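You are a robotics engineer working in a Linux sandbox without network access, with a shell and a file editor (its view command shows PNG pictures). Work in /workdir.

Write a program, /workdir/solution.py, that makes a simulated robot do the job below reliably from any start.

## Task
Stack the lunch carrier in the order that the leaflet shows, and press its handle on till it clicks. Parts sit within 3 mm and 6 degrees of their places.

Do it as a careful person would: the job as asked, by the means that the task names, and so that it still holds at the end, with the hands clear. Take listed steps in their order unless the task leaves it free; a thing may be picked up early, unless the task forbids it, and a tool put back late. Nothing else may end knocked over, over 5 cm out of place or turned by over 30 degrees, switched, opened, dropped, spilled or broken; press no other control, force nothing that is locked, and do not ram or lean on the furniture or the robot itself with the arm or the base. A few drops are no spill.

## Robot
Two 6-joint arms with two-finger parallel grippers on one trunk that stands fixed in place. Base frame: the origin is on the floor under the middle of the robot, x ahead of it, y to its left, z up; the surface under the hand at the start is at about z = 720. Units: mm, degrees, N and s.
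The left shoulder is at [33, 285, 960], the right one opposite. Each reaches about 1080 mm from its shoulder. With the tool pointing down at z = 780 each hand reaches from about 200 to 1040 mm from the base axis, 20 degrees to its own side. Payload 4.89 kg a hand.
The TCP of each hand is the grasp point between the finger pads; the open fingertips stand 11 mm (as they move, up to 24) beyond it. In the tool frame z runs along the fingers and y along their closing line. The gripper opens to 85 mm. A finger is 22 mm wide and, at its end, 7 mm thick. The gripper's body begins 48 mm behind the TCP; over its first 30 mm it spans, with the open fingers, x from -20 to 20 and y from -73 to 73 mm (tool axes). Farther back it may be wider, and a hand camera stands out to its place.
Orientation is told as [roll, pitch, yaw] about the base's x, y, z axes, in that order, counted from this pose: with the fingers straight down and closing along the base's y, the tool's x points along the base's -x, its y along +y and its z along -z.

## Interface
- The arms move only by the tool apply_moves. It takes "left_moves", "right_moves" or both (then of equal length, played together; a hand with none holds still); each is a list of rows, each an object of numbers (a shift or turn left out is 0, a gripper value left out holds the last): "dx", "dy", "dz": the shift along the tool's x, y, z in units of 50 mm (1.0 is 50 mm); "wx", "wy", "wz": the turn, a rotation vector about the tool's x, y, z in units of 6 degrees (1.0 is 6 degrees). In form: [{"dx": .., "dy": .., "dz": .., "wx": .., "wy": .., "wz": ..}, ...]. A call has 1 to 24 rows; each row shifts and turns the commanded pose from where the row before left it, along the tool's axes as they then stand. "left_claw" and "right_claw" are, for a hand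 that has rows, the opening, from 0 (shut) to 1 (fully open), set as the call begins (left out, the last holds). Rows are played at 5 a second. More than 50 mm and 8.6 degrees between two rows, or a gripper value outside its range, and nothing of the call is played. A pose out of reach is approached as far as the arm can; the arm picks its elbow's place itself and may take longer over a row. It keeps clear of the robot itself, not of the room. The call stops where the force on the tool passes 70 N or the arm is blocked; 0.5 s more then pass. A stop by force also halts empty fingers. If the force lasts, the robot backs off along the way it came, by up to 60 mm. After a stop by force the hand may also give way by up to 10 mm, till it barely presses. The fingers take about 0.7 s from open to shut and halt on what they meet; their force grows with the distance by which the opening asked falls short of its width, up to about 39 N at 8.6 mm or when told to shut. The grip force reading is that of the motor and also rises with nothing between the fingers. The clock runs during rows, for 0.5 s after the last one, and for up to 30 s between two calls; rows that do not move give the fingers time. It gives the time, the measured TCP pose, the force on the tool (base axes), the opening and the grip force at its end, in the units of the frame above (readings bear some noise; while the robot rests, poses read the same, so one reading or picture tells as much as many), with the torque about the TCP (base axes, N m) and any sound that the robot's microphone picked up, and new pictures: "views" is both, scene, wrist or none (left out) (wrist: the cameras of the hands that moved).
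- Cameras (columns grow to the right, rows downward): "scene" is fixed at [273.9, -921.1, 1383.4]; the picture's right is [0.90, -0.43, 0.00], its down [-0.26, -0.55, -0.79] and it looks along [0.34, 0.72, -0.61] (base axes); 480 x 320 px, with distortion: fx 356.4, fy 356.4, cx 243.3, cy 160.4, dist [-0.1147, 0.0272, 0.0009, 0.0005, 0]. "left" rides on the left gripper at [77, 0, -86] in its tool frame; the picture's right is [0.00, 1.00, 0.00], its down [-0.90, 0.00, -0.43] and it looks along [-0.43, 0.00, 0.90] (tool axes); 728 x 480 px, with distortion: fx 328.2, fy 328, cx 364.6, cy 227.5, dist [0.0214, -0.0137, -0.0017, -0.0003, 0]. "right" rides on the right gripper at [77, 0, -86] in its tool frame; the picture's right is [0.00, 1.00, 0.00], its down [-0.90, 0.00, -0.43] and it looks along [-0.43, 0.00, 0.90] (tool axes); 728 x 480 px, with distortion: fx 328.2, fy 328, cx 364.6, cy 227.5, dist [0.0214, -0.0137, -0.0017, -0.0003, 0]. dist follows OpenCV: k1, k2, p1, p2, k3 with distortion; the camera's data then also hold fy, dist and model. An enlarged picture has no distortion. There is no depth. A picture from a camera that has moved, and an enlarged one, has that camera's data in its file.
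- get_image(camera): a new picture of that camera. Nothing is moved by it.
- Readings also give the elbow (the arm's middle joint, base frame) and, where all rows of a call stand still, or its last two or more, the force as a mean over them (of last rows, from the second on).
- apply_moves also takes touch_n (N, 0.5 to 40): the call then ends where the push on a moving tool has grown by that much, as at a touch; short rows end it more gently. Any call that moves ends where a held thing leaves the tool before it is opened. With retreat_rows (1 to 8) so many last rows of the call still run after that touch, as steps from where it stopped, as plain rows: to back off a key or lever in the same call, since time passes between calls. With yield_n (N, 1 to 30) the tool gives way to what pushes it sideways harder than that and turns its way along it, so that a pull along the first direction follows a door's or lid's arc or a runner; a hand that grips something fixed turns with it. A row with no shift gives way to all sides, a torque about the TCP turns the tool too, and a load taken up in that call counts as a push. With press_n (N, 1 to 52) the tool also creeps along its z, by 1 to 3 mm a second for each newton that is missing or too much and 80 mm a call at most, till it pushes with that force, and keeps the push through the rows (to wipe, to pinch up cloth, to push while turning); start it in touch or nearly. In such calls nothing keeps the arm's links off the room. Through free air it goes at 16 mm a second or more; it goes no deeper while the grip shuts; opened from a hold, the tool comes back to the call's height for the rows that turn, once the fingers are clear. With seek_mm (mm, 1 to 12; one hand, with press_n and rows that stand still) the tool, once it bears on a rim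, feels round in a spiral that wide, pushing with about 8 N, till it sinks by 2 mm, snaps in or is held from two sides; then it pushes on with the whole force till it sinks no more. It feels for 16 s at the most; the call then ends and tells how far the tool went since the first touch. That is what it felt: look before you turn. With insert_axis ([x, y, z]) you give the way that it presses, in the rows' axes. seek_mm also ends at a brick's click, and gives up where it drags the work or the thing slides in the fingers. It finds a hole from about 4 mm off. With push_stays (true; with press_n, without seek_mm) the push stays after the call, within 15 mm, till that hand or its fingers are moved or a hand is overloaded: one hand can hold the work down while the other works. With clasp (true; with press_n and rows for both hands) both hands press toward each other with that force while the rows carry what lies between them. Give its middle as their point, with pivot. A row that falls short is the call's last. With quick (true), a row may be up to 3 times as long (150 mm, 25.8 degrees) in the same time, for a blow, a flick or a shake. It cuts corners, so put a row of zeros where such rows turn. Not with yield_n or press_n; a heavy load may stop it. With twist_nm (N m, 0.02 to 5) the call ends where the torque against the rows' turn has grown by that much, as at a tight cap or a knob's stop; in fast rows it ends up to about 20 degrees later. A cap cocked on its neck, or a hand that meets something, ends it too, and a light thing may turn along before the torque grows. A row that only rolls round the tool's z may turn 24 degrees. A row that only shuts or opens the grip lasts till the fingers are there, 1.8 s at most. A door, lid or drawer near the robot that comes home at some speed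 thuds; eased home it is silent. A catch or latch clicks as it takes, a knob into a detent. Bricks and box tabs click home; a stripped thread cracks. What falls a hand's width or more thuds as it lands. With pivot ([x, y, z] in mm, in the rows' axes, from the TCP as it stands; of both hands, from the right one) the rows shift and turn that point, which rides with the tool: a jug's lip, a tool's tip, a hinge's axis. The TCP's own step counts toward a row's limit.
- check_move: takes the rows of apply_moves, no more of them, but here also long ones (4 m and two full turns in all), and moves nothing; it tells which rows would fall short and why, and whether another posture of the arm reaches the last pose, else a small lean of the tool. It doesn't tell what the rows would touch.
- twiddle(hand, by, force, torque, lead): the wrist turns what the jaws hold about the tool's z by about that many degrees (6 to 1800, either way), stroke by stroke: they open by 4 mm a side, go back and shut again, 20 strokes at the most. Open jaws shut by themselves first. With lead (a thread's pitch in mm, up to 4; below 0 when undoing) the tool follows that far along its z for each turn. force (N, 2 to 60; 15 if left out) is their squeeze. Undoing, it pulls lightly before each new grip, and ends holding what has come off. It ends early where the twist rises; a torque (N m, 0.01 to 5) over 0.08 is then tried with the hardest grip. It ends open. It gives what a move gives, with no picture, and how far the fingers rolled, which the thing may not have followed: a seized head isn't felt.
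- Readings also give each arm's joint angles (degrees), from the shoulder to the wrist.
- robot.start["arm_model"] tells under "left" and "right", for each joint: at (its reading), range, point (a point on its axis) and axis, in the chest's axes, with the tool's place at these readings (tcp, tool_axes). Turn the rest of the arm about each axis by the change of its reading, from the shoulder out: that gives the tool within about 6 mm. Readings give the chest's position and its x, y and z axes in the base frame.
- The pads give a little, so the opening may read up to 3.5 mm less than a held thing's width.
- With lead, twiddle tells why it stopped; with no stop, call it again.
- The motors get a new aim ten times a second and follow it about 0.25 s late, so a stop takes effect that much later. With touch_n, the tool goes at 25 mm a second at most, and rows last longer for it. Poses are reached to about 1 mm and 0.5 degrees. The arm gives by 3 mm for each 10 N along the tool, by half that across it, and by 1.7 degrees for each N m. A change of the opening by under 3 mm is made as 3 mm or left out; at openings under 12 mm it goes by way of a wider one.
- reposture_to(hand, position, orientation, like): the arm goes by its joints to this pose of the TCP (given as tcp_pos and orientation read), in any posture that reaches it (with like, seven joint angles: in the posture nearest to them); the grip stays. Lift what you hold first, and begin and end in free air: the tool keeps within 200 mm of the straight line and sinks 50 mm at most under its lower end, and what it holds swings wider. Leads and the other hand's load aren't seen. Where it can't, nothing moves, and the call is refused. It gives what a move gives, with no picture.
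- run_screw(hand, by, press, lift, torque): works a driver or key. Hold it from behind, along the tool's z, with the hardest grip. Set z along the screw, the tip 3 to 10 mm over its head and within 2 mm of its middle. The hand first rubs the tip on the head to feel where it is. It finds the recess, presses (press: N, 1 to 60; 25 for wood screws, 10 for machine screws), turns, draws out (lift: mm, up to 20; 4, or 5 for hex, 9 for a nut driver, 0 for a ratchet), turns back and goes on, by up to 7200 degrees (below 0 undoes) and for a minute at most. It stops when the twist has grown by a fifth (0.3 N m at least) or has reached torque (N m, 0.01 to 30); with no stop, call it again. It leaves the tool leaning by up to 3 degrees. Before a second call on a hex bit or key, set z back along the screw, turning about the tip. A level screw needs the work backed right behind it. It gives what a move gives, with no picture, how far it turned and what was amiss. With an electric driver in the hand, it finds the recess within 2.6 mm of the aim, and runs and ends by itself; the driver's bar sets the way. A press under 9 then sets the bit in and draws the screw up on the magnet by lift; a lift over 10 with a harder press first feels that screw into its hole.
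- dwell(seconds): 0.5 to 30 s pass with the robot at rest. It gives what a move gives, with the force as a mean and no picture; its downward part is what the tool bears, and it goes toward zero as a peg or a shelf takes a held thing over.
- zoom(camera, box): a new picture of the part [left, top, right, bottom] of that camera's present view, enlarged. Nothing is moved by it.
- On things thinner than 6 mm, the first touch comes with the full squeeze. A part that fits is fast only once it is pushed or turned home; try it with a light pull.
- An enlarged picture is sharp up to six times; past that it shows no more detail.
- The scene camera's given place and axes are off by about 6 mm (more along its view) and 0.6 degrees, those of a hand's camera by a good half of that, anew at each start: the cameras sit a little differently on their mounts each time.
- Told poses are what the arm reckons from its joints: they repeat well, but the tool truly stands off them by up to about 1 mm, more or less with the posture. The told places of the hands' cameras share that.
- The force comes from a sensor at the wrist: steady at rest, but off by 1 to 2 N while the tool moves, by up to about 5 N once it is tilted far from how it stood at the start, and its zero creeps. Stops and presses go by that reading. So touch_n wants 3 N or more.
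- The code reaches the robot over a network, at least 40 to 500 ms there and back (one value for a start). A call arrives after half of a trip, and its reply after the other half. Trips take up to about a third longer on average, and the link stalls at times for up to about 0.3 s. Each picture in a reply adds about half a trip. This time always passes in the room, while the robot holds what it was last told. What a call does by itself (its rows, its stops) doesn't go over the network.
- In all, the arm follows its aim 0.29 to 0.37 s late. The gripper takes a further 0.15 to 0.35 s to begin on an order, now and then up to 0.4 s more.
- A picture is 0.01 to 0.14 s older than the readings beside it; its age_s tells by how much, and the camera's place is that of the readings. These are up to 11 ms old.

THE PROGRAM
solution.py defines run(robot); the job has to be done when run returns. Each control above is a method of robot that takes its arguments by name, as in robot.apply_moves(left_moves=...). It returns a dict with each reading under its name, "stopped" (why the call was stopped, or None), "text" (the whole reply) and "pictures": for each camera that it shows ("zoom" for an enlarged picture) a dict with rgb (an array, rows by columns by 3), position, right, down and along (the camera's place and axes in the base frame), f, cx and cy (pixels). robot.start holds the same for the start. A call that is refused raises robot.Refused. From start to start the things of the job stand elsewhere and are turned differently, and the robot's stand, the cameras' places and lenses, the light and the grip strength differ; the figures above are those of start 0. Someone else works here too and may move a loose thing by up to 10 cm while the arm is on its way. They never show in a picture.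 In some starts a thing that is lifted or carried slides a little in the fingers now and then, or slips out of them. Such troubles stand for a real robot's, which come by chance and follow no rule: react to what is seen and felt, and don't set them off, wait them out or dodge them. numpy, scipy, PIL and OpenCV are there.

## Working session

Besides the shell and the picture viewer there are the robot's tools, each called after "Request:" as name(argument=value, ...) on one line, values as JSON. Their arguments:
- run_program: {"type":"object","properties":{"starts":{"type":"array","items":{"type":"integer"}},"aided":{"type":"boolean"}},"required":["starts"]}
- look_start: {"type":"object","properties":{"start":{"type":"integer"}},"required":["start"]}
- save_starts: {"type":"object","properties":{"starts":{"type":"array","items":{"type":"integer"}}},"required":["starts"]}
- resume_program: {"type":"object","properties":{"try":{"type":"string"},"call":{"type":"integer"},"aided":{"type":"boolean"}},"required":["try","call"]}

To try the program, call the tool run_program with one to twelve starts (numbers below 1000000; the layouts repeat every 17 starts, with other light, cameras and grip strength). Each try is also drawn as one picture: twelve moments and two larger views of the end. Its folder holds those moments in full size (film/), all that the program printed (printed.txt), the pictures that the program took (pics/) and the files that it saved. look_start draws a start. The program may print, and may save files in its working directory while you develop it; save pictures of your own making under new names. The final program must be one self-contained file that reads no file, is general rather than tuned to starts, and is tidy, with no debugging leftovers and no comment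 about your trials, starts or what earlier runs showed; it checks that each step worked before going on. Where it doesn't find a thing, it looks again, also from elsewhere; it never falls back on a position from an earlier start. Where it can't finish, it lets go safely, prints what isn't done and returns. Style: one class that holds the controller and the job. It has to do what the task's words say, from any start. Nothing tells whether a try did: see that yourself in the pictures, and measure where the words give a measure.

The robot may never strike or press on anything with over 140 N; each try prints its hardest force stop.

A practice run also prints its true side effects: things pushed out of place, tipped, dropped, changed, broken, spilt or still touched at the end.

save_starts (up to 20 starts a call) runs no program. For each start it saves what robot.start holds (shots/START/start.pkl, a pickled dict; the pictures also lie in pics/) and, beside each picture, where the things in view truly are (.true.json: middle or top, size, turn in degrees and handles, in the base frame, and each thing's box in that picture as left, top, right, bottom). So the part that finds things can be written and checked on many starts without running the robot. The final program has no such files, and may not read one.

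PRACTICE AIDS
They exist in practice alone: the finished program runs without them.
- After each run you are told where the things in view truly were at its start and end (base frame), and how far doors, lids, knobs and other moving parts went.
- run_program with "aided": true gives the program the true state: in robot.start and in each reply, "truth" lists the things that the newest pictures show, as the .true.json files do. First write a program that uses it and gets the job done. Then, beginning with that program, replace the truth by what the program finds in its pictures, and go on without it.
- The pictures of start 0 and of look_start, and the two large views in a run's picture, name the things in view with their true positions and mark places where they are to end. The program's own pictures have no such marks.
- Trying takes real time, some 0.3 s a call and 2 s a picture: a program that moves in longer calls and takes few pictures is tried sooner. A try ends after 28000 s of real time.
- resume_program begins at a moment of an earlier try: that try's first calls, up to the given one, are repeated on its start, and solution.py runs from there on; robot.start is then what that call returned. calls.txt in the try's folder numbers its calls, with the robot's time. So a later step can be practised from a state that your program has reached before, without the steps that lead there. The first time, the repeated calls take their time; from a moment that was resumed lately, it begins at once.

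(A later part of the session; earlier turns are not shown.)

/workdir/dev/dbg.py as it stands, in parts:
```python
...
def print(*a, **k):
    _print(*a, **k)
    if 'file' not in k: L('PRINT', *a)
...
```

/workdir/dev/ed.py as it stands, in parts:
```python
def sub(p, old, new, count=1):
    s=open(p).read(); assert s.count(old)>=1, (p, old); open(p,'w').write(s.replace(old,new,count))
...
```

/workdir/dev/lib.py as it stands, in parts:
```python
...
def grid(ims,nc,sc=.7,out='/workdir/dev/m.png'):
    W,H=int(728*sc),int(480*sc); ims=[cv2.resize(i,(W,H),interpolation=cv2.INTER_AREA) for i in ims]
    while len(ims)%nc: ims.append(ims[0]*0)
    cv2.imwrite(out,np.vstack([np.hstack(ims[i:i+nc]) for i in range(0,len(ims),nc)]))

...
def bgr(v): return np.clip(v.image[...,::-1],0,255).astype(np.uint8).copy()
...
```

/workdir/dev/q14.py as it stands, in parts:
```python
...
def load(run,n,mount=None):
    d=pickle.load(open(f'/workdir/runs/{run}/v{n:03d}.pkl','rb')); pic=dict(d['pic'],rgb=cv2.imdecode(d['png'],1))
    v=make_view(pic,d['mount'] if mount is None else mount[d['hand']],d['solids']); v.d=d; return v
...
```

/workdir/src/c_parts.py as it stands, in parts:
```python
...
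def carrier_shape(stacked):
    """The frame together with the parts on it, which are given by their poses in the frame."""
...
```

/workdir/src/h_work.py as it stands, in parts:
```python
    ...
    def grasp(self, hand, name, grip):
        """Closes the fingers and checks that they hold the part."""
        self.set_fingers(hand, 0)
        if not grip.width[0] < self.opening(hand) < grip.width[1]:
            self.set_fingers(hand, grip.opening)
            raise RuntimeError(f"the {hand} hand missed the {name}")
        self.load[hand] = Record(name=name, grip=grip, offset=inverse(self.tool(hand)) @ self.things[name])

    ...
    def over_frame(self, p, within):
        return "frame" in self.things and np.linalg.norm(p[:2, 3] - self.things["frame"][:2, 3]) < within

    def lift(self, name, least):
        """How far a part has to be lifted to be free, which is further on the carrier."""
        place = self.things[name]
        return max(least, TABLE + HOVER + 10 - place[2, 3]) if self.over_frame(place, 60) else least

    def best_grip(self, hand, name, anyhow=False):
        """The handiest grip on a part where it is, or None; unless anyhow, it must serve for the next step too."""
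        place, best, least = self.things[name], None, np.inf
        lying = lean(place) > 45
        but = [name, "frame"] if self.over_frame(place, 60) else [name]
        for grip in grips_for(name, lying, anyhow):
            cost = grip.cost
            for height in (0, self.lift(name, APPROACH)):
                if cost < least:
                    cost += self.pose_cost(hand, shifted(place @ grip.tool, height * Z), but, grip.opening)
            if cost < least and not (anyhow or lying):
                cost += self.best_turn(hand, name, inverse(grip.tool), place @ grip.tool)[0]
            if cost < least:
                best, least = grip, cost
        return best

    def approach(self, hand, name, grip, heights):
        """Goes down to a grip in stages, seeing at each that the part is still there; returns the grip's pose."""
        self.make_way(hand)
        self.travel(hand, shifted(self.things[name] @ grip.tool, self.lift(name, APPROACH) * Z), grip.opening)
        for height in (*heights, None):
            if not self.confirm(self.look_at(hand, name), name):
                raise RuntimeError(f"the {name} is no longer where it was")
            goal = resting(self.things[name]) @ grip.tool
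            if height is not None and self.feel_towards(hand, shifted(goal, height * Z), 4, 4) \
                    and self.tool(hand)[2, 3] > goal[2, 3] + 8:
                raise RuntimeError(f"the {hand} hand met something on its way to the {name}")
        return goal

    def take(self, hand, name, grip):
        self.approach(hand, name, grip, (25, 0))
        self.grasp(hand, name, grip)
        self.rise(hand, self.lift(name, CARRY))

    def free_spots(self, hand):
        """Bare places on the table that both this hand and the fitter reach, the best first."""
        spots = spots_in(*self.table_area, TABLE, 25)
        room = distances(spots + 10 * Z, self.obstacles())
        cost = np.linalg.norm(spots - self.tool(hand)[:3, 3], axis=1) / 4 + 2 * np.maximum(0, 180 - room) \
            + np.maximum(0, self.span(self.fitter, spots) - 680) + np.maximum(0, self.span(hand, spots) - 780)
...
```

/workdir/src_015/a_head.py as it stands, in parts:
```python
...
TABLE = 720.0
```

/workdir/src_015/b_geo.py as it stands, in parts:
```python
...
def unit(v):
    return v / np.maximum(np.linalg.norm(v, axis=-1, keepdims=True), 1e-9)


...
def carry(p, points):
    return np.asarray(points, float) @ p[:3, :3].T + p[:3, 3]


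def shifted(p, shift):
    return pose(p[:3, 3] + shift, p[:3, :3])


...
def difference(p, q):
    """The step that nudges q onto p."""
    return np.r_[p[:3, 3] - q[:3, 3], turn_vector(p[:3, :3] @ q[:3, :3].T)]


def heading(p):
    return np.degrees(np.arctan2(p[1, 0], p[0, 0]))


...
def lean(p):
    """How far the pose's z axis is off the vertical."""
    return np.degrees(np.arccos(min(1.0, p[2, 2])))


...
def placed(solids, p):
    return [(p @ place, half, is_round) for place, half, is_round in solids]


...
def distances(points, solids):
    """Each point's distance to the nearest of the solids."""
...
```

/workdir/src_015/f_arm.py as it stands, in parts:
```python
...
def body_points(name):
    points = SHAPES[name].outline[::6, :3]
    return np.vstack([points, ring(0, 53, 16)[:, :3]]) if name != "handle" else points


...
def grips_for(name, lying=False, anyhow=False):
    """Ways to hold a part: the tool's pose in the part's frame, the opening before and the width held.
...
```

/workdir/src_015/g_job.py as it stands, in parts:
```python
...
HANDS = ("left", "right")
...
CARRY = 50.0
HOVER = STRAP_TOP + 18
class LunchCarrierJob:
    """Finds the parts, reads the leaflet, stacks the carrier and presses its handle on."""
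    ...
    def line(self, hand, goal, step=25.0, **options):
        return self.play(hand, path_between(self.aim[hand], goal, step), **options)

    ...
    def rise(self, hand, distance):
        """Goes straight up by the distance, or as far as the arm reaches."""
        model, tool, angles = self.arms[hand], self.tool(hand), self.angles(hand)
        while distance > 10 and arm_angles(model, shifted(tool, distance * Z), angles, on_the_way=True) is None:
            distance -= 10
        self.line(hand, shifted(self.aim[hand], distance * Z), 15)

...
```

```bash
cd /workdir && cat src/g_job.py
```

```text
# ---------------------------------------------------------------- the job

HANDS = ("left", "right")
OTHER = {"left": "right", "right": "left"}
SIDE = {"left": 1, "right": -1}
THINGS = ("red", "yellow", "blue", "lid", "leaflet", "frame", "handle")
WORK_AREA = (np.array([300.0, -820.0]), np.array([1200.0, 480.0]))
SURVEYS = ([(500, 240, 0), (680, 370, 0), (800, 200, 0)], [(560, 420, 0), (640, 100, 50), (760, 330, -50)],
           [(450, 330, 90), (700, 150, -90), (560, 60, 0)])
# Yaw, pitch, the target's place in the picture, and added distance.
CALIBRATION_VIEWS = ((0, 0, (0, -0.1), 0), (75, 5, (-0.4, -0.2), 0), (20, -22, (0, -0.1), 90),
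                     (-25, 14, (0.4, -0.15), 60), (-90, -5, (0, -0.25), 0), (-55, -18, (0.35, -0.2), 0),
                     (60, -18, (-0.35, -0.3), 0), (-15, -30, (0.3, -0.05), 0), (10, -5, (-0.3, -0.4), 0),
                     (-35, -30, (0.3, -0.3), 0))
SAFE_HEIGHT = 1030.0
APPROACH = 70.0
CARRY = 50.0
HOVER = STRAP_TOP + 18


class LunchCarrierJob:
    """Finds the parts, reads the leaflet, stacks the carrier and presses its handle on."""

    def __init__(self, robot):
        self.robot = robot
        self.now = robot.start
        self.arms = {hand: self.arm_model(hand) for hand in HANDS}
        self.mount = {hand: np.eye(4) for hand in HANDS}
        self.aim = {hand: self.tool(hand) for hand in HANDS}
        self.lens = {hand: make_view(robot.start["pictures"][hand]) for hand in HANDS}
        self.camera = {hand: inverse(self.tool(hand)) @ self.lens[hand].told for hand in HANDS}
        self.load = {hand: None for hand in HANDS}
        self.shapes = dict(SHAPES)
        self.things = {}
        self.order = list(HUES)
        self.stacked = {}
        self.overviews = []
        self.fitter, self.helper = "right", "left"
        self.table_area = None
        self.heard = ""

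    def arm_model(self, hand):
        model = self.now["arm_model"][hand]
        at, limits, points, axes = (np.array(model[key], float)[JOINTS] for key in ("at", "range", "point", "axis"))
        chest = pose(self.now["chest position"], np.array(self.now["chest axes"]).T)
        tool = pose(model["tcp"], Rotation.from_matrix(np.array(model["tool_axes"]).T).as_matrix())
        return Record(at=at, low=limits[:, 0], high=limits[:, 1], points=points, axes=unit(axes), chest=chest,
                      tool=tool, shoulder=carry(chest, points[0]))

    # ------------------------------------------------------------ readings and plain moves

    def tool(self, hand):
        rotation = Rotation.from_euler("xyz", self.now[f"{hand}_orientation"], degrees=True).as_matrix()
        return pose(self.now[f"{hand}_tcp_pos"], rotation @ FINGERS_DOWN)

    def opening(self, hand):
        return self.now[f"{hand}_gripper_width"]

    def angles(self, hand):
        return np.array(self.now[f"{hand}_joint angles"], float)[JOINTS]

    def play(self, hand, path, **options):
        """Moves the tool through the poses; returns why it stopped short, or None."""
        for first in range(0, len(path), 24):
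            rows = []
            for p in path[first:first + 24]:
                step = inverse(self.aim[hand]) @ p
                values = np.r_[step[:3, 3] / 50, turn_vector(step[:3, :3]) / 6]
                rows.append(dict(zip(("dx", "dy", "dz", "wx", "wy", "wz"), values.tolist())))
                self.aim[hand] = p
            try:
                self.now = self.robot.apply_moves(**{f"{hand}_moves": rows}, **options)
            except self.robot.Refused as refusal:
                self.aim[hand] = self.tool(hand)
                raise RuntimeError(f"a move of the {hand} hand was refused: {refusal}") from None
            self.heard += f" {self.now.get('heard') or ''}"
            self.follow_aim(hand)
            self.check_hold(hand)
            if self.now["stopped"]:
                return self.now["stopped"]
        return None

    def follow_aim(self, hand):
        """Keeps the aim in step with the arm, whose joints settle a little off it at random."""
        error = difference(self.tool(hand), self.aim[hand])
        restarted = self.now["stopped"] or np.linalg.norm(error * [1, 1, 1, 2, 2, 2]) > 2.5
        self.aim[hand] = nudged(self.aim[hand], error * (1.0 if restarted else 0.25))

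    def check_hold(self, hand):
        load = self.load[hand]
        if load and ("left the tool" in (self.now["stopped"] or "") or self.opening(hand) < load.grip.width[0]):
            self.load[hand] = None
            self.things[load.name] = standing(*(self.tool(hand) @ load.offset)[:2, 3])
            raise RuntimeError(f"the {load.name} slipped out of the {hand} hand")

    def line(self, hand, goal, step=25.0, **options):
        return self.play(hand, path_between(self.aim[hand], goal, step), **options)

    def settle(self, hand, goal):
        """Makes a small correction of the pose."""
        if self.play(hand, path_between(self.aim[hand], goal, 10, 3) + [goal]):
            raise RuntimeError(f"the {hand} hand met something while lining up")

    def set_fingers(self, hand, opening):
        self.play(hand, [self.aim[hand]] * 3, **{f"{hand}_claw": min(1.0, opening / 85)})

    def rise(self, hand, distance):
        """Goes straight up by the distance, or as far as the arm reaches."""
        model, tool, angles = self.arms[hand], self.tool(hand), self.angles(hand)
        while distance > 10 and arm_angles(model, shifted(tool, distance * Z), angles, on_the_way=True) is None:
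            distance -= 10
        self.line(hand, shifted(self.aim[hand], distance * Z), 15)

    # ------------------------------------------------------------ planning

    def reach(self, hand, goal):
        return arm_angles(self.arms[hand], goal, self.arms[hand].at)

    def span(self, hand, places):
        """How far places lie from a hand's shoulder, seen from above."""
        return np.linalg.norm(places[..., :2] - self.arms[hand].shoulder[:2], axis=-1)

    def solids(self, but=()):
        """The solids of all known things that are not in a hand."""
        but = set(but) | {load.name for load in self.load.values() if load}
        return [solid for name, p in self.things.items() if name not in but
                for solid in placed(self.shapes[name].solids, p)]

    def obstacles(self, but=()):
        """The solids to keep clear of, with the space between the frame's straps counted as taken."""
        solids = self.solids(but)
        if "frame" in self.things and "frame" not in but:
            solids += placed([cylinder(STRAP_TOP / 2 * Z, TIN_WALL, STRAP_TOP / 2)], self.things["frame"])
        return solids

    def crowding(self, places):
        """By how much the table under each of the places lacks the room for a part."""
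        return np.clip(140 - distances(places * [1, 1, 0] + (TABLE + 10) * Z, self.obstacles()), 0, 120)

    def hand_solids(self, hand):
        return placed(gripper_solids(self.opening(hand)), self.tool(hand))

    def load_solids(self, hand):
        load = self.load[hand]
        return placed(SHAPES[load.name].solids, self.tool(hand) @ load.offset) if load else []

    def clearance(self, hand, tool, angles, solids, opening=None, load=None):
        """The least distance from the solids to the hand, its arm and its load."""
        spheres = hand_spheres(self.opening(hand) if opening is None else opening)
        joints = arm_links(self.arms[hand], angles)[1]
        arm = np.vstack([np.linspace(joints[2], joints[3], 5), joints[4]])
        points, radii = np.vstack([carry(tool, spheres[:, :3]), arm]), np.r_[spheres[:, 3], [62] * len(arm)]
        if load:
            body = carry(tool @ load.offset, body_points(load.name))
            points, radii = np.vstack([points, body]), np.r_[radii, [3] * len(body)]
        return (distances(points, solids) - radii).min()

    def pose_cost(self, hand, tool, but=(), opening=None, load=None, least=4.0):
        """How awkward a tool pose is; infinite if it is out of reach or too near to something."""
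        angles = self.reach(hand, tool)
        if angles is None:
            return np.inf
        clearance = self.clearance(hand, tool, angles, self.obstacles(but), opening, load)
        if clearance < least:
            return np.inf
        return 3 * max(0, 30 - clearance) + 1.5 * max(0, 55 - angles[2]) + 0.15 * abs(angles[5]) \
            + max(0, abs(angles[5]) - 140) + 0.3 * abs(angles[4] - 90)

    def raised(self, hand, tool, height):
        """The pose above a tool pose at that height, drawn in towards the shoulder if the reach needs it."""
        above = shifted(tool, max(0, height - tool[2, 3]) * Z)
        inward = unit((self.arms[hand].shoulder - tool[:3, 3]) * [1, 1, 0])
        for distance in range(0, 200, 20):
            if self.reach(hand, shifted(above, distance * inward)) is not None:
                return shifted(above, distance * inward)
        return above

    def path_cost(self, hand, path, solids, limit):
        """What speaks against a path: its length, narrow places, and carrying high or over other things."""
        angles, load, cost = self.angles(hand), self.load[hand], len(path)
        if load:
            places = np.array([(tool @ load.offset)[:3, 3] for tool in path])
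            cost += (np.maximum(places[:, 2] - TABLE - 60, 0) / 40).sum() + self.crowding(places).sum() / 30
        for tool in path:
            angles = arm_angles(self.arms[hand], tool, angles, on_the_way=True)
            if angles is None or cost > limit:
                return np.inf
            clearance = self.clearance(hand, tool, angles, solids, load=load)
            if clearance < 2:
                return np.inf
            cost += (max(0, 55 - clearance) / 22) ** 2
        return cost

    def routes(self, hand, start, goal):
        """Lists of corners from start to goal; the hand turns on the way from the second to the third."""
        yield [start, start, goal]
        for height in (880, 950, 1030, 1090):
            if height > min(start[2, 3], goal[2, 3]):
                yield [start, self.raised(hand, start, height), self.raised(hand, goal, height), goal]
        if self.load[hand] and start[2, 3] < goal[2, 3] + 30:
            way = (goal[:3, 3] - start[:3, 3]) * [1, 1, 0]
            for part, aside in product((1, 0.7, 0.35), (0, 70, -70, 140, -140)):
                low = pose(start[:3, 3] + part * way + aside * np.cross(Z, unit(way)), goal[:3, :3])
                yield [start, start, low, self.raised(hand, low, goal[2, 3]), goal]

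    def travel(self, hand, goal, opening=None):
        """Takes the hand to a pose in free air by the safest of several routes."""
        start, other = self.aim[hand], OTHER[hand]
        solids = self.obstacles() + self.hand_solids(other) + self.load_solids(other)
        solids += placed([box([20, 0, -190], [85, 50, 115])], self.tool(other))
        unexplored = "frame" not in self.things or "leaflet" not in self.things
        solids.append(box([750, -150, TABLE], [900, 900, min(265, start[2, 3] - TABLE - 30) if unexplored else 12]))
        best, least = None, np.inf
        for long_way in (False, True):
            for corners in self.routes(hand, start, goal) if best is None else ():
                legs = [(a, b, long_way and i == 1) for i, (a, b) in enumerate(zip(corners, corners[1:]))
                        if i == 1 or not np.allclose(a, b)]
                path = [p for a, b, way in legs for p in path_between(a, b, 20, 7, way)]
                cost = self.path_cost(hand, path, solids, least)
                if cost < least:
                    best, least = legs, cost
        if best is None:
            raise RuntimeError(f"the {hand} hand has no free way to {np.round(goal[:3, 3])}")
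        step = 22 if self.load[hand] else 40
        path = [p for a, b, way in best for p in path_between(a, b, step, step / 5, way) + [b]] + [goal] * 2
        claw = {} if opening is None else {f"{hand}_claw": min(1.0, opening / 85)}
        stopped = self.play(hand, path, **claw)
        if stopped or np.linalg.norm(difference(goal, self.tool(hand))[:3]) > 25:
            raise RuntimeError(f"the {hand} hand did not get through: {stopped or 'it fell short'}")

    def park(self, hand):
        goal = pose([430, 520 * SIDE[hand], 1060], FINGERS_DOWN)
        if np.linalg.norm(difference(goal, self.tool(hand))) > 20:
            self.travel(hand, goal)

    def make_way(self, hand):
        """Parks the other hand so that this one is free to work."""
        self.park(OTHER[hand])

    # ------------------------------------------------------------ looking

    def view(self, hand, picture):
        view = make_view(picture, self.mount[hand], self.hand_solids("left") + self.hand_solids("right"))
        view.hand, view.tool = hand, view.told @ inverse(self.camera[hand])
        view.of_load = Record(**vars(view))
        view.solids = view.solids + self.load_solids(hand)
        return view

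    def imagined_view(self, hand, tool):
        """The hand's camera as it would stand at a tool pose."""
        camera = tool @ self.camera[hand] @ self.mount[hand]
        return Record(**{**vars(self.lens[hand]), "camera": camera, "eye": camera[:3, 3]})

    def look(self, hand, points=None):
        """A picture from a hand's camera, enlarged about the points if any are given."""
        if points is not None:
            whole = self.imagined_view(hand, self.tool(hand))
            pixels = project(whole, points)
            low, high = np.maximum(pixels.min(0) - 18, 0), np.minimum(pixels.max(0) + 18, whole.size)
            if (high - low > 40).all() and (high - low < 0.85 * whole.size).all():
                reply = self.robot.zoom(camera=hand, box=[int(v) for v in np.r_[low, high]])
                return self.view(hand, reply["pictures"]["zoom"])
        return self.view(hand, self.robot.get_image(camera=hand)["pictures"][hand])

    def look_at(self, hand, name):
        return self.look(hand, carry(self.things[name], self.shapes[name].outline[:, :3]))

    def aimed(self, hand, target, distance, yaw=0.0, pitch=0.0, off_axis=(0, 0)):
        """The tool pose from which the camera sees the target; the yaw counts from the arm's own direction."""
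        toward = np.asarray(target) - self.arms[hand].shoulder
        rotation = turn((np.degrees(np.arctan2(toward[1], toward[0])) + yaw) * Z) @ turn(pitch * Y) @ FINGERS_DOWN
        in_tool = carry(self.camera[hand], distance * unit(np.array([*off_axis, 1.0])))
        return pose(target - rotation @ in_tool, rotation)

    def go_to_see(self, hand, target, distance, skip=0):
        """Moves to the handiest place that looks down on the target, or to one of the next best."""
        options = []
        for yaw, pitch, extra in product((0, 45, -45, 90, -90), (8, -5, -20), (0, 60)):
            tool = self.aimed(hand, target, distance + extra, yaw, pitch, (0, -0.12))
            eye = self.imagined_view(hand, tool).eye
            blocked = hidden(eye, target + ring(25, 40, 24)[:, :3], self.solids(["lid", "handle", *HUES])).mean()
            cost = self.pose_cost(hand, tool, least=30) + 0.3 * extra + 0.5 * abs(pitch - 8) + 60 * blocked
            options.append((cost, yaw, tool))
        options = sorted((o for o in options if np.isfinite(o[0])), key=lambda o: o[0])
        if not options:
            raise RuntimeError(f"the {hand} hand cannot get a view of {np.round(target)}")
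        yaws = list(dict.fromkeys(yaw for _, yaw, _ in options))
        self.travel(hand, next(tool for _, yaw, tool in options if yaw == yaws[skip % len(yaws)]))

    def survey(self, stations):
        """Pictures of the table from high above, at (x, sideways, yaw) for each hand."""
        views = []
        for hand in HANDS:
            self.make_way(hand)
            for x, y, yaw in stations:
                goal = pose([x, -170 + y * SIDE[hand], 1095], turn(yaw * Z) @ turn(8 * Y) @ FINGERS_DOWN)
                if self.reach(hand, goal) is not None:
                    self.travel(hand, goal, opening=0)
                    views.append(self.look(hand))
        return views

    def identify(self, names, views, area=WORK_AREA, freedom=ON_TABLE, level=TABLE):
        """Searches the pictures for the named things and notes where they are; returns those found."""
        found, fits = [], {}
        for name in names:
            shape = self.shapes[name]
            if id(shape) not in fits:
                unsure = [other for other in names if other not in found]
                fits[id(shape)] = search(views, shape, *area, self.solids(unsure), freedom, level)
            result = next((r for r in fits[id(shape)] if is_thing(name, r)), None)
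            if result:
                self.things[name] = result.pose
                found.append(name)
        return found

    def calibrate(self, hand, name):
        """Finds how the camera really sits on the hand by looking at one tin from several sides."""
        self.make_way(hand)
        sightings, guess = [], self.things[name]
        for yaw, pitch, off_axis, extra in CALIBRATION_VIEWS:
            tools = (self.aimed(hand, carry(guess, TIN_HEIGHT * Z), distance + extra, yaw, pitch, off_axis)
                     for distance in range(250, 520, 10))
            tools = (t for t in tools if t[2, 3] > SAFE_HEIGHT and np.isfinite(self.pose_cost(hand, t, least=60)))
            tool = next(tools, None) if len(sightings) < 5 else None
            if tool is None:
                continue
            self.travel(hand, tool, opening=85)
            view = self.look_at(hand, name)
            starts = [shifted(guess, view.camera[:3, :3] @ step) for step in product((0, -12, 12), repeat=3)]
            result = rated_fit(view, TIN, starts, (15, 15, 15, 3, 3, 5), 9.0, self.solids([name]))
            if result.good and result.support > 0.6:
                sightings.append(result)
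        if len(sightings) < 3:
            return False
        mount, disagreement = solve_mount(sightings)
        if disagreement > 2.5:
            return False
        self.mount[hand] = mount
        return True

    def get_bearings(self):
        """Calibrates both cameras and finds all the things."""
        self.overviews = views = []
        uncalibrated = list(HANDS)
        for stations in SURVEYS:
            views += self.survey(stations)
            wanted = [name for name in THINGS if uncalibrated or name not in self.things]
            if uncalibrated:
                self.identify(list(HUES), views, freedom=(20, 20, 8, 0.5, 0.5, 10))
            for hand in uncalibrated[::-1]:
                tins = sorted((name for name in HUES if name in self.things),
                              key=lambda name: abs(self.span(hand, self.things[name][:2, 3]) - 620))
                if any(self.calibrate(hand, name) for name in tins[:2]):
                    uncalibrated.remove(hand)
            for view in views:
                view.camera = view.told @ self.mount[view.hand]
                view.eye, view.field = view.camera[:3, 3], None
            if not uncalibrated and self.identify(wanted, views) == wanted:
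                break
        else:
            missing = [name for name in THINGS if name not in self.things]
            raise RuntimeError(f"not found: {', '.join(missing)}" if missing else "the cameras are not calibrated")
        places = np.array([p[:2, 3] for name, p in self.things.items() if name != "leaflet"])
        self.table_area = places.min(0), places.max(0)
        self.fitter, self.helper = sorted(HANDS, key=lambda hand: self.span(hand, self.things["frame"][:2, 3]))

    def read_leaflet(self):
        """Takes the order of the tins from the leaflet."""
        hand = self.fitter
        self.make_way(hand)
        for yaw, distance in ((0, 430), (25, 430), (-25, 430), (0, 520), (45, 480), (-45, 480)):
            target = carry(self.things["leaflet"] @ LEAFLET_FACE, [20, 110, 0])
            tool = self.aimed(hand, target, distance, yaw, -20, (0, -0.2))
            if not np.isfinite(self.pose_cost(hand, tool, least=40)):
                continue
            self.travel(hand, tool, opening=0)
            view, place = self.look(hand), self.things["leaflet"][:2, 3]
            if self.identify(["leaflet"], [view], (place - 130, place + 130)):
                order = leaflet_order(view, self.things["leaflet"])
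                if order:
                    self.order = order
                    return
        raise RuntimeError("the leaflet could not be read")
```

```bash
cd /workdir && cat dev/q4.py dev/q14.py dev/q15.py dev/lib.py dev/ed.py dev/build.sh dev/dbg.py
```

```text
import glob,pickle,sys,time
exec(''.join(open(f).read() for f in sorted(glob.glob('/workdir/src/[a-z]_*.py'))))
np.set_printoptions(precision=1,suppress=True,linewidth=170)
st=pickle.load(open('/workdir/shots/3/start.pkl','rb'))
job=LunchCarrierJob(Record(start=st)); rng=np.random.default_rng(0)
name=sys.argv[1]; lying=len(sys.argv)>2
job.stacked={n:pose((3.5+49*i)*Z) for i,n in enumerate(['red','blue','yellow','lid'][:4 if name=='handle' else 3 if name=='lid' else 2])}
job.shapes['frame']=carrier_shape(job.stacked); res=[]
for k in range(100):
    job.things={'frame':standing(rng.uniform(720,790),rng.uniform(-330,-150),rng.uniform(-30,30)),'leaflet':standing(935,-165)}
    while True:
        a=rng.uniform(0,2*np.pi); r=rng.uniform(70,150); f=job.things['frame'][:2,3]
        p=standing(f[0]+r*np.cos(a),f[1]+r*np.sin(a),rng.uniform(0,360))@(HANDLE_ON_ITS_SIDE if lying else np.eye(4))
        if distances(carry(p,SHAPES[name].outline[:,:3]),job.solids([name])).min()>6: break
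    job.things[name]=p; t=time.time()
    out=None
    for anyhow,hand in product((False,True),HANDS):
        g=job.best_grip(hand,name,anyhow)
        if g: out=(anyhow,hand,g.cost,g.opening); break
    print(k,'r %.0f a %.0f'%(r,np.degrees(a)),p[:2,3],'yaw %.0f'%heading(p),out,'%.1fs'%(time.time()-t))
# replay of the line-up perception against the truth; usage: q14.py 'old=>new' ...
import glob,pickle,json,sys,time,re,os
from multiprocessing import Pool
src=''.join(open(f).read() for f in sorted(glob.glob('/workdir/src/[a-z]_*.py')))
for a in sys.argv[1:]:
    if '=>' in a:
        o,n=a.split('=>'); assert o in src,o; src=src.replace(o,n)
exec(src); np.set_printoptions(precision=2,suppress=True,linewidth=170)
def load(run,n,mount=None):
    d=pickle.load(open(f'/workdir/runs/{run}/v{n:03d}.pkl','rb')); pic=dict(d['pic'],rgb=cv2.imdecode(d['png'],1))
    v=make_view(pic,d['mount'] if mount is None else mount[d['hand']],d['solids']); v.d=d; return v
def one(run):
    L=open(f'/workdir/runs/{run}/log.txt').read(); S={'left':[],'right':[]}; out=[]
    for n,h in re.findall(r'VIEW (\d+) (\w+) t=\S+ by look_at calibrate',L):
        if h!='right': continue
        v=load(run,int(n))
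        name=min(('red','yellow','blue'),key=lambda k: np.linalg.norm(project(v,carry(v.d['things'][k],50*Z))-v.size/2) if k in v.d['things'] else 1e9)
        r=rated_fit(v,TIN,[shifted(v.d['things'][name],v.camera[:3,:3]@s) for s in product((0,-12,12),repeat=3)],(15,15,15,3,3,5),9.0)
        if r.good: S[h].append(r)
    M={'right':solve_mount(S['right'])[0]}
    prev=None
    for n,who in re.findall(r'VIEW (\d+) right t=\S+ by line_up (\w+)',L):
        v=load(run,int(n),M); d=v.d; name,off=d['load']['right']; tool=d['tool']
        J=LunchCarrierJob.__new__(LunchCarrierJob); J.things=dict(d['things']); J.shapes=dict(SHAPES,frame=carrier_shape(d['stacked'])); J.tool=lambda h:tool
        if "-h" in sys.argv and name!="handle": continue
        if who=='put_on' and prev: off,J.things['frame']=prev
        J.load={'left':None,'right':Record(name=name,offset=off)}
        v.hand,v.tool='right',tool; v.of_load=Record(**vars(v))
        ok=J.measure_load(v,'right'); v.solids=v.of_load.solids+J.load_solids('right'); m=J.measure_carrier(v)
        prev=J.load['right'].offset,J.things['frame']
        T={t['name'].split()[0 if 'tin' in t['name'] else -1]:t for t in d['truth']}
        if who!='put_on' or name not in T or 'frame' not in T: continue
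        p=tool@J.load['right'].offset; f=J.things['frame']; R=tool[:3,:3]
        eh=(carry(p,{'lid':16,'handle':25}.get(name,27.4)*Z)-T[name]['centre'])@R; ef=(f[:3,3]+99*Z-T['frame']['centre'])@R
        out.append((run,int(n),'tin' if name in HUES else name,np.r_[eh,ef[:2],eh[:2]-ef[:2],0 if name=='lid' else wrapped(heading(p)-T[name]['yaw']-heading(f)+T['frame']['yaw'],180),lean(p)-T[name]['tilt'],ok,m]))
    return out
runs=[d.split('/')[-1] for d in sorted(glob.glob('/workdir/runs/01[35]_*')) if '013_start22' not in d]
res=sum(Pool(2).map(one,runs),[])
print('      load xyz, frame xy, rel xy, yaw, lean, ok, merit')
for k in (("handle",) if "-h" in sys.argv else ("tin","lid","handle")):
    a=np.array([r[3] for r in res if r[2]==k]); print(k,len(a),'mean',a.mean(0),'\n        std',a.std(0),'rms rel',np.sqrt((a[:,5:7]**2).mean(0)))
if '-v' in sys.argv:
    for r in res:
        if r[2]=='handle': print(r[0],r[1],r[3])
exec(open('/workdir/dev/lib.py').read())
ims=[]
for run,n in (('015_start28',86),('015_start33',67),('015_start25',64),('013_start18',57)):
    v=load(run,n); d=v.d; tool=d['tool']; off=d['load']['right'][1]; pinch=tool@pose(11*Z)
    starts=[pinch @ pose([a, 0, o], turn([r, s, 0])) @ pose(-11 * Z) @ off for a,s,r,o in product((0, -6, 6), (0, -8, 8), (0, -6, 6), (0, 7))]
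    b=rated_fit(v,HANDLE,starts,(6, 0.7, 6, 3, 6, 0.5),6.0,prior=starts[0],about=pinch)
    im=cv2.resize(np.clip(bgr(v).astype(float)**.8*2.6,0,255).astype(np.uint8),None,fx=2.5,fy=2.5,interpolation=cv2.INTER_CUBIC)
    o=visible_outline(v,HANDLE,b.pose)
    for u in (project(v,o.points)+.5)*2.5-.5: cv2.circle(im,(int(round(u[0]*16)),int(round(u[1]*16))),18,(0,255,0),-1,cv2.LINE_AA,4)
    ims.append(im[:1100,700:1130])
cv2.imwrite('/workdir/dev/m.png',np.hstack(ims))
import glob,pickle,json,sys,time
exec(''.join(open(f).read() for f in sorted(glob.glob('/workdir/src/[a-f]_*.py'))))
np.set_printoptions(precision=2,suppress=True,linewidth=170)
def draw(view,shape,p,others=(),im=None,col=(0,255,0)):
    if im is None: im=np.clip(view.image[...,::-1],0,255).astype(np.uint8).copy()
    o=visible_outline(view,shape,p,others)
    for u in project(view,o.points): cv2.circle(im,(int(round(u[0]*16)),int(round(u[1]*16))),12,col,-1,cv2.LINE_AA,4)
    return im
def grid(ims,nc,sc=.7,out='/workdir/dev/m.png'):
    W,H=int(728*sc),int(480*sc); ims=[cv2.resize(i,(W,H),interpolation=cv2.INTER_AREA) for i in ims]
    while len(ims)%nc: ims.append(ims[0]*0)
    cv2.imwrite(out,np.vstack([np.hstack(ims[i:i+nc]) for i in range(0,len(ims),nc)]))

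def load(run,n,mount=None):
    d=pickle.load(open(f'/workdir/runs/{run}/v{n:03d}.pkl','rb')); pic=dict(d['pic'],rgb=cv2.imdecode(d['png'],1))
    v=make_view(pic,d['mount'] if mount is None else mount[d['hand']],d['solids']); v.d=d; return v
def bgr(v): return np.clip(v.image[...,::-1],0,255).astype(np.uint8).copy()
def P6(p): return np.r_[p[:3, 3], heading(p), lean(p)]
def sub(p, old, new, count=1):
    s=open(p).read(); assert s.count(old)>=1, (p, old); open(p,'w').write(s.replace(old,new,count))
def between(p, a, b, new):
    s=open(p).read(); i=s.index(a); j=s.index(b,i) if b else len(s); open(p,'w').write(s[:i]+new+s[j:])
W='src/h_work.py'; G='src/g_job.py'; A='src/f_arm.py'; F='src/e_find.py'; C='src/c_parts.py'
#!/bin/bash
cd /workdir; cat src/[a-z]_*.py > solution.py
if [ "$1" != final ]; then echo "SAVE=${1:-1}" >> solution.py; cat dev/dbg.py >> solution.py; [ -n "$2" ] && cat "$2" >> solution.py; fi
python3 -m py_compile solution.py && wc -l solution.py


import pickle, time, traceback
np.set_printoptions(precision=2, suppress=True, linewidth=170)
_J = LunchCarrierJob
_view, _play, _fit, _solve, _ident = _J.view, _J.play, fit, solve_mount, _J.identify
_log = open('log.txt', 'w'); _n = [0]; _truth = {}
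def L(*a): print(*a, file=_log, flush=True)
def _name(t):
    return t['name'].split()[0] if 'tin' in t['name'] else t['name'].split()[-1]
def _tr(r):
    for t in r.get('truth') or []: _truth[_name(t)] = t
def view(self, hand, picture):
    v = _view(self, hand, picture); _n[0] += 1; v.n = _n[0]; _tr(_last[0])
    if SAVE:
        pickle.dump(dict(pic={k: x for k, x in picture.items() if k != 'rgb'}, png=cv2.imencode('.jpg', picture['rgb'], [1, 98])[1], mount=self.mount[hand], solids=v.of_load.solids, hand=hand, tool=self.tool(hand), things=dict(self.things), stacked=dict(self.stacked),
                     load={h: (l.name, l.offset) if l else None for h, l in self.load.items()}, truth=_last[0].get('truth')), open(f'v{v.n:03d}.pkl', 'wb'))
    L(f'VIEW {v.n} {hand} t={self.now["clock"]} by', traceback.extract_stack()[-3].name, traceback.extract_stack()[-4].name)
    return v
def play(self, hand, path, **o):
    st = [f.name for f in traceback.extract_stack()[-4:-1]]
    try: return _play(self, hand, path, **o)
    finally:
        r = self.now; e = difference(self.tool(hand), path[-1])
        L(f'  t={r["clock"]} {hand[0]} {"/".join(st)} n={len(path)}', r[hand + '_tcp_pos'], r[hand + '_orientation'], 'err %.1f %.2f' % (np.linalg.norm(e[:3]), np.linalg.norm(e[3:])), 'F', r[hand + '_wrist_force'], 'w', r[hand + '_gripper_width'], {k: x for k, x in o.items()} or '', (r['stopped'] or '')[:170], r.get('heard') or '')
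def P6(p): return np.r_[p[:3, 3], heading(p), lean(p)]
def fit(view, shape, guess, *a, **k):
    r = _fit(view, shape, guess, *a, **k); who = traceback.extract_stack()[-2].name
    if who == 'line_up': L('    straps sup %.2f n %d' % (r.support, len(visible_outline(view, shape, r.pose, a[2]).points)), 'radial %.2f' % (inverse(guess) @ r.pose)[0, 3], 'at', P6(r.pose))
    return r
_rated = rated_fit
def rated_fit(view, shape, starts, *a, **k):
    r = _rated(view, shape, starts, *a, **k); who = traceback.extract_stack()[-2].name
    if who == 'refit': who = traceback.extract_stack()[-3].name
    if who != 'search':
        L('    fit', who, [n for n in ('red', 'lid', 'handle', 'frame', 'leaflet') if SHAPES[n] is shape] or 'carrier', 'merit %.2f' % r.merit, 'd', difference(r.pose, starts[0]), 'at', P6(r.pose))
    return r
def solve_mount(s):
    m, d = _solve(s); L('MOUNT', difference(m, np.eye(4)), 'dis %.2f' % d, len(s)); return m, d
def identify(self, names, views, *a, **k):
    t = time.time(); f = _ident(self, names, views, *a, **k)
    for n in names:
        T = _truth.get(n); L('  IDENT', n, P6(self.things[n]) if n in f else 'MISSING', max(round(float(merit(v, self.shapes[n], self.things[n], self.solids([n]))), 2) for v in views) if n in f else '', (T['centre'], T['yaw'], T['tilt']) if T else '')
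    L('  cpu %.1f' % (time.time() - t)); return f
_J.view, _J.play, _J.identify = view, play, identify
_print = print
def print(*a, **k):
    _print(*a, **k)
    if 'file' not in k: L('PRINT', *a)
_run = run
_last = [{}]
class _Proxy:
    def __init__(s, r): s._r = r; s.start = r.start; s.Refused = r.Refused
    def __getattr__(s, k):
        f = getattr(s._r, k)
        def g(**kw):
            _last[0] = f(**kw); return _last[0]
        return g
def run(robot):
    _tr(robot.start)
    try: _run(_Proxy(robot))
    finally: L('CPU total', time.process_time())
```

```bash
cd /workdir && cat > /tmp/e.py <<'EOF'
exec(open('dev/ed.py').read())
sub(W,'''    def lift(self, name, least):
        """How far a part has to be lifted to be free, which is further on the carrier."""
        place = self.things[name]
        return max(least, TABLE + HOVER + 10 - place[2, 3]) if self.over_frame(place, 60) else least
''','''    def on_carrier(self, name):
        place = self.things[name]
        return self.over_frame(place, 60 if place[2, 3] > TABLE + 40 else 25)

    def lift(self, name, least):
        """How far a part has to be lifted to be free, which is further on the carrier."""
        return max(least, TABLE + HOVER + 10 - self.things[name][2, 3]) if self.on_carrier(name) else least
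''')
sub(W,'''if self.over_frame(place, 60) else [name]
        for grip in grips_for(name, lying, anyhow):
            cost = grip.cost
''','''if self.on_carrier(name) else [name]
        for grip in grips_for(name, lying, anyhow):
            cost = grip.cost
            if any(np.linalg.norm(difference(place @ grip.tool, tool)) < 12 for tool in self.blocked_grips):
                cost += 300
''')
sub(W,'''                raise RuntimeError(f"the {hand} hand met something on its way to the {name}")
''','''                self.blocked_grips.append(goal)
                raise RuntimeError(f"the {hand} hand met something on its way to the {name}")
''')
sub(G,'''        self.overviews = []
        self.fitter''','''        self.overviews = []
        self.blocked_grips = []
        self.fitter''')
EOF
python3 /tmp/e.py
cat > dev/q16.py <<'EOF'
import glob,pickle,sys,time
exec(''.join(open(f).read() for f in sorted(glob.glob('/workdir/src/[a-z]_*.py'))))
np.set_printoptions(precision=1,suppress=True,linewidth=170)
st=pickle.load(open('/workdir/shots/12/start.pkl','rb'))
job=LunchCarrierJob(Record(start=st))
fs=sorted(glob.glob('/workdir/runs/015_start29/v*.pkl')); d=pickle.load(open(fs[-3],'rb'))
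job.stacked=d['stacked']; job.shapes['frame']=carrier_shape(job.stacked); job.things=d['things']
for n,p in job.things.items(): print(n,p[:3,3],heading(p),lean(p))
for anyhow,hand in product((False,True),HANDS):
    g=job.best_grip(hand,'handle',anyhow)
    print(anyhow,hand,g and (g.cost,g.opening,(job.things['handle']@g.tool)[:3,3]))
EOF
python3 dev/q16.py; grep -n "PRINT" runs/015_start29/log.txt; ls runs/015_start29/film | head -30
```

```text
leaflet [ 914.7 -141.1  720.9] -2.339673416010762 0.03411981716534691
frame [ 750.8 -212.7  721.9] 66.26331768514964 0.029690904194784415
handle [ 746.4 -150.5  734.9] -152.44949897648038 99.82310489109369
False left None
False right None
True left (60, 28, array([ 678.3, -162.2,  751.4]))
True right (60, 28, array([ 678.3, -162.2,  751.4]))
92:PRINT Trouble: the red slipped out of the right hand.
167:PRINT Trouble: the blue is no longer where it was.
197:PRINT Trouble: the blue slipped out of the right hand.
225:PRINT Trouble: the blue slipped out of the right hand.
377:PRINT Trouble: the handle slipped out of the left hand.
394:PRINT Trouble: the left hand met something on its way to the handle.
416:PRINT Trouble: the left hand met something on its way to the handle.
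438:PRINT Trouble: the left hand met something on its way to the handle.
460:PRINT Trouble: the left hand met something on its way to the handle.
482:PRINT Trouble: the left hand met something on its way to the handle.
504:PRINT Trouble: the left hand met something on its way to the handle.
526:PRINT Trouble: the left hand met something on its way to the handle.
548:PRINT Trouble: the left hand met something on its way to the handle.
549:PRINT Not done. Still to fit: handle.
00_0s.png
01_28s.png
02_61s.png
03_119s.png
04_161s.png
05_209s.png
06_281s.png
07_352s.png
08_435s.png
09_537s.png
10_707s.png
11_858s.png
```

```bash
cd /workdir && cat > /tmp/e.py <<'EOF'
exec(open('dev/ed.py').read())
sub(W,'''        self.grasp(hand, name, grip)
        self.rise(hand, self.lift(name, CARRY))
''','''        self.grasp(hand, name, grip)
        place, carrier = self.things[name], self.things["frame"]
        room = distances(carry(place, body_points(name)) + 30 * Z, placed(self.shapes["frame"].solids, carrier)).min()
        if room < 20 and not self.on_carrier(name):
            # The tins' ears overhang the table, so the part is drawn out from under them first.
            self.line(hand, shifted(self.aim[hand], 4 * Z + 40 * unit((place - carrier)[:3, 3] * [1, 1, 0])), 5)
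        self.rise(hand, self.lift(name, CARRY))
''')
EOF
python3 /tmp/e.py; sed -n 362,400p runs/015_start29/log.txt | cut -c1-260; head -5 runs/015_start29/calls.txt; cat dev/x1.py dev/x2.py; ls shots
```

```text
VIEW 76 right t=532.4 by find fetch
    fit confirm ['handle'] merit 0.65 d [ 3.17 -4.5  -0.14 -0.01 -0.01 -0.6 ] at [810.7  -43.47 736.09   5.93  99.99]
  t=537.1 r make_way/park/travel n=17 [429.9, -520.8, 1059.1] [0.3, 0.0, 0.1] err 1.2 0.32 F [-0.7, 0.2, 0.2] w 45.6   
  t=542.3 l take/approach/travel n=21 [774.2, -54.7, 821.4] [10.0, 0.2, 5.7] err 2.3 0.31 F [0.1, -0.4, -0.2] w 14.1 {'left_claw': 0.16470588235294117}  
VIEW 77 left t=542.3 by look_at approach
    fit confirm ['handle'] merit 0.82 d [-0.32  2.94 -1.37 -0.01 -0.    0.31] at [810.37 -40.53 734.86   6.24  99.99]
  t=546.0 l feel_towards/<genexpr>/line n=12 [774.2, -51.6, 776.7] [10.0, 0.2, 6.2] err 2.1 0.20 F [0.4, -0.1, 1.0] w 14.1 {'touch_n': 4}  
VIEW 78 left t=546.0 by look_at approach
    fit confirm ['handle'] merit 0.82 d [ 0.   -0.25 -0.47  0.09 -0.02  0.02] at [810.38 -40.79 735.76   6.26 100.08]
  t=548.7 l feel_towards/<genexpr>/line n=7 [774.1, -51.7, 751.6] [10.0, 0.2, 6.2] err 2.0 0.21 F [0.4, 0.0, 0.8] w 14.1 {'touch_n': 4}  
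VIEW 79 left t=548.7 by look_at approach
    fit confirm ['handle'] merit 0.67 d [ 0.18 -0.18 -0.42 -0.01 -0.02 -0.48] at [810.56 -40.94 735.81   5.78  99.98]
  t=550.9 l take/grasp/set_fingers n=3 [774.1, -51.7, 751.7] [10.2, -0.3, 6.2] err 1.5 0.41 F [0.4, 0.0, 0.6] w 4.0 {'left_claw': 0.0}  
  t=552.6 l take/rise/line n=4 [773.9, -51.1, 801.3] [10.2, -0.2, 6.2] err 0.9 0.22 F [0.2, -0.3, -0.8] w 4.0   
  t=555.6 l fetch/hand_over/travel n=16 [632.0, -12.9, 803.3] [-25.2, -0.2, 2.6] err 82.3 19.70 F [-1.4, -1.6, 0.4] w 0.0  stopped in row 9 (left hand): the held thing left the tool; the commanded pose is now the measured one 
PRINT Trouble: the handle slipped out of the left hand.
  t=557.7 l install/clear_hands/line n=6 [631.3, 8.3, 848.4] [-25.2, -0.1, 2.5] err 0.5 0.14 F [-1.9, -1.5, 0.0] w 0.0   
  t=562.2 l make_way/park/travel n=18 [429.7, 519.7, 1059.2] [0.1, 0.1, 0.0] err 0.9 0.14 F [0.3, -0.9, 0.2] w 0.0   
  t=566.2 r find/go_to_see/travel n=15 [743.3, -212.9, 1025.1] [0.1, 7.9, 16.8] err 1.0 0.14 F [-1.1, -0.2, -0.9] w 45.6   
VIEW 80 right t=566.2 by find install
    fit confirm carrier merit 0.76 d [ 0.1  -0.06  1.68 -0.02 -0.04 -0.03] at [ 750.45 -212.05  721.68   66.3     0.04]
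    fit take_stock ['handle'] merit 0.01 d [ 0.84 -2.26  0.63  0.    0.   -0.46] at [670.36 -17.27 720.63  -0.46   0.01]
  IDENT handle [ 746.18 -152.74  735.81 -152.8   100.  ] 0.72 ([735.0, -129.0, 732.0], 27.0, 100)
  cpu 0.3
  t=570.3 r find/go_to_see/travel n=6 [727.7, -132.5, 1010.0] [0.1, 8.0, 23.2] err 1.4 0.10 F [-0.9, -0.2, -0.6] w 45.6   
VIEW 81 right t=570.3 by find fetch
    fit confirm ['handle'] merit 0.83 d [ 0.06  0.6  -1.16 -0.01 -0.    0.06] at [ 746.24 -152.14  735.07 -152.74  100.01]
  t=574.9 r make_way/park/travel n=16 [430.1, -520.7, 1059.5] [0.3, 0.0, 0.3] err 0.9 0.42 F [0.1, -0.3, -0.2] w 45.6   
  t=580.6 l take/approach/travel n=23 [678.1, -163.1, 821.3] [-0.1, -10.1, -62.9] err 0.4 0.22 F [-0.3, 0.1, -0.2] w 28.0 {'left_claw': 0.32941176470588235}  
VIEW 82 left t=580.6 by look_at approach
    fit confirm ['handle'] merit 0.72 d [-0.08  1.67 -1.11  0.23 -0.05  0.31] at [ 746.16 -150.48  735.12 -152.43   99.82]
  t=583.8 l feel_towards/<genexpr>/line n=11 [679.3, -162.2, 791.2] [0.0, -10.2, -62.4] err 13.4 0.20 F [-0.9, -0.3, 1.1] w 28.0 {'touch_n': 4} stopped in row 10 (left hand): the force on the tool changed by as much as was asked; the commanded pose now lies on
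PRINT Trouble: the left hand met something on its way to the handle.
  t=585.6 l install/clear_hands/line n=5 [674.1, -154.2, 840.8] [-0.1, -10.1, -62.4] err 1.2 0.14 F [-0.5, -0.4, 0.4] w 28.0   
  t=588.9 l clear_hands/rise/line n=12 [674.2, -154.7, 1010.9] [-0.1, -10.1, -62.4] err 0.8 0.11 F [-0.7, -0.3, -0.1] w 28.0   
  t=594.0 l make_way/park/travel n=21 [430.2, 519.8, 1061.8] [0.0, 0.1, -0.1] err 1.8 0.14 F [0.1, -0.7, -0.3] w 28.0   
  t=597.8 r is_seated/go_to_see/travel n=14 [729.1, -216.1, 1105.6] [0.3, -5.2, 17.0] err 1.9 0.44 F [-0.5, -0.5, 0.3] w 45.6   
VIEW 83 right t=597.8 by is_seated install
    fit is_seated ['handle'] merit 0.06 d [-3.18  2.12  1.52 -1.25 -1.08 -1.78] at [ 747.27 -209.92  905.52   64.51    1.65]
1 3.5 s apply_moves
2 6.1 s apply_moves
3 6.3 s get_image
4 9.1 s apply_moves
5 9.3 s get_image
def run(robot):
    j=LunchCarrierJob(robot); h='right'
    j.line(h,pose([700,-330,1000],FINGERS_DOWN))
    C=[j.tool(h)]
    def go(tag,*rows,**o):
        j.now=robot.apply_moves(right_moves=[dict(dx=r[0]/50,dy=r[1]/50,dz=r[2]/50,wz=(r[3] if len(r)>3 else 0)/6) for r in rows],**o)
        for r in rows: C[0]=C[0]@pose(r[:3],turn((r[3] if len(r)>3 else 0)*Z))
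        print(tag,difference(j.tool(h),C[0]),j.now['right_tcp_pos'],j.now['right_orientation'])
    go('zero',(0,0,0)); go('zero',(0,0,0),(0,0,0))
    for i in range(5): go('x+.3',(.3,0,0))
    for i in range(5): go('x-.3',(-.3,0,0))
    for i in range(4): go('y+.3',(0,.3,0))
    for i in range(4): go('y-.3',(0,-.3,0))
    for i in range(4): go('down2',(0,0,2))
    go('zero',(0,0,0))
    for i in range(3): go('down6t',*[(0,0,1.5)]*4,touch_n=5)
    for i in range(3): go('up5',(0,0,-5))
    for i in range(3): go('down5',(0,0,5))
    for i in range(3): go('yaw+.2',(0,0,0,.2))
    for i in range(3): go('yaw-.2',(0,0,0,-.2))
    for i in range(3): go('down20',*[(0,0,5)]*4)
    for i in range(3): go('x+.5 down3',(.5,0,3))
    for i in range(3): go('x-.5 down3',(-.5,0,3))

_put = _J.put_on
_k = [0]
def put_on(self, hand):
    k = _k[0]; _k[0] += 1
    d = [(55, -50, 12), (-70, 40, -20), (8, 6, 3), (20, 85, 0), (-40, -30, 15)][k % 5]
    if k < 5:
        self.things['frame'] = nudged(self.things['frame'], np.array([d[0], d[1], 0, 0, 0, d[2]])); L('CORRUPT', d)
    return _put(self, hand)
_J.put_on = put_on
0
1
10
11
12
13
14
15
16
2
3
4
5
6
7
8
9
```

Request:
save_starts(starts=[29])

```text
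shots/29: start.pkl, pics/000_scene.true.json, pics/000_right.true.json, pics/000_left.true.json
```

```bash
cd /workdir && grep -n "met something" -B1 runs/015_start29/log.txt | cut -c1-200; grep -n -i "touch\|side\|push" runs/015_start29/printed.txt | head; cat > /tmp/v.py <<'EOF'
exec(open('/workdir/dev/lib.py').read())
ims=[bgr(load('015_start29',n)) for n in (81,82)]
ims+= [cv2.imread('/workdir/runs/015_start29/film/'+f) for f in ('10_707s.png','11_858s.png')]
grid(ims,2,1.0)
EOF
python3 /tmp/v.py; awk '$2>570 && $2<590' runs/015_start29/calls.txt
```

```text
393-  t=583.8 l feel_towards/<genexpr>/line n=11 [679.3, -162.2, 791.2] [0.0, -10.2, -62.4] err 13.4 0.20 F [-0.9, -0.3, 1.1] w 28.0 {'touch_n': 4} stopped in row 10 (left hand): the force on the tool
394:PRINT Trouble: the left hand met something on its way to the handle.
--
415-  t=621.3 l feel_towards/<genexpr>/line n=11 [678.3, -162.1, 791.1] [0.4, -10.0, -62.6] err 13.3 0.41 F [-0.6, -0.7, 0.5] w 28.0 {'touch_n': 4} stopped in row 11 (left hand): the force on the tool
416:PRINT Trouble: the left hand met something on its way to the handle.
--
437-  t=658.8 l feel_towards/<genexpr>/line n=11 [678.3, -162.2, 791.0] [-0.1, -10.1, -62.5] err 13.2 0.18 F [-1.3, -0.2, 1.8] w 28.0 {'touch_n': 4} stopped in row 11 (left hand): the force on the too
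438:PRINT Trouble: the left hand met something on its way to the handle.
--
459-  t=696.5 l feel_towards/<genexpr>/line n=11 [678.8, -161.7, 791.3] [-0.2, -10.0, -62.3] err 13.5 0.20 F [-1.0, -0.2, 1.5] w 28.0 {'touch_n': 4} stopped in row 10 (left hand): the force on the too
460:PRINT Trouble: the left hand met something on its way to the handle.
--
481-  t=734.1 l feel_towards/<genexpr>/line n=11 [678.6, -162.9, 790.9] [0.3, -10.2, -62.8] err 13.1 0.47 F [-0.3, -0.9, 0.8] w 28.0 {'touch_n': 4} stopped in row 10 (left hand): the force on the tool
482:PRINT Trouble: the left hand met something on its way to the handle.
--
503-  t=772.0 l feel_towards/<genexpr>/line n=12 [678.5, -162.9, 791.2] [0.2, -10.1, -62.7] err 13.4 0.33 F [-0.9, -0.1, 1.5] w 28.0 {'touch_n': 4} stopped in row 11 (left hand): the force on the tool
504:PRINT Trouble: the left hand met something on its way to the handle.
--
525-  t=810.0 l feel_towards/<genexpr>/line n=11 [678.9, -163.0, 790.9] [-0.2, -10.4, -62.4] err 13.1 0.45 F [-0.7, -0.3, 1.1] w 28.0 {'touch_n': 4} stopped in row 10 (left hand): the force on the too
526:PRINT Trouble: the left hand met something on its way to the handle.
--
547-  t=847.8 l feel_towards/<genexpr>/line n=11 [678.7, -162.5, 791.1] [0.0, -10.2, -62.7] err 13.3 0.35 F [-1.0, -0.3, 1.6] w 28.0 {'touch_n': 4} stopped in row 10 (left hand): the force on the tool
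548:PRINT Trouble: the left hand met something on its way to the handle.
240 570.3 s apply_moves
241 570.5 s get_image
242 574.9 s apply_moves
243 580.6 s apply_moves
244 580.8 s zoom
245 583.8 s apply_moves
246 585.6 s apply_moves
247 588.9 s apply_moves
```

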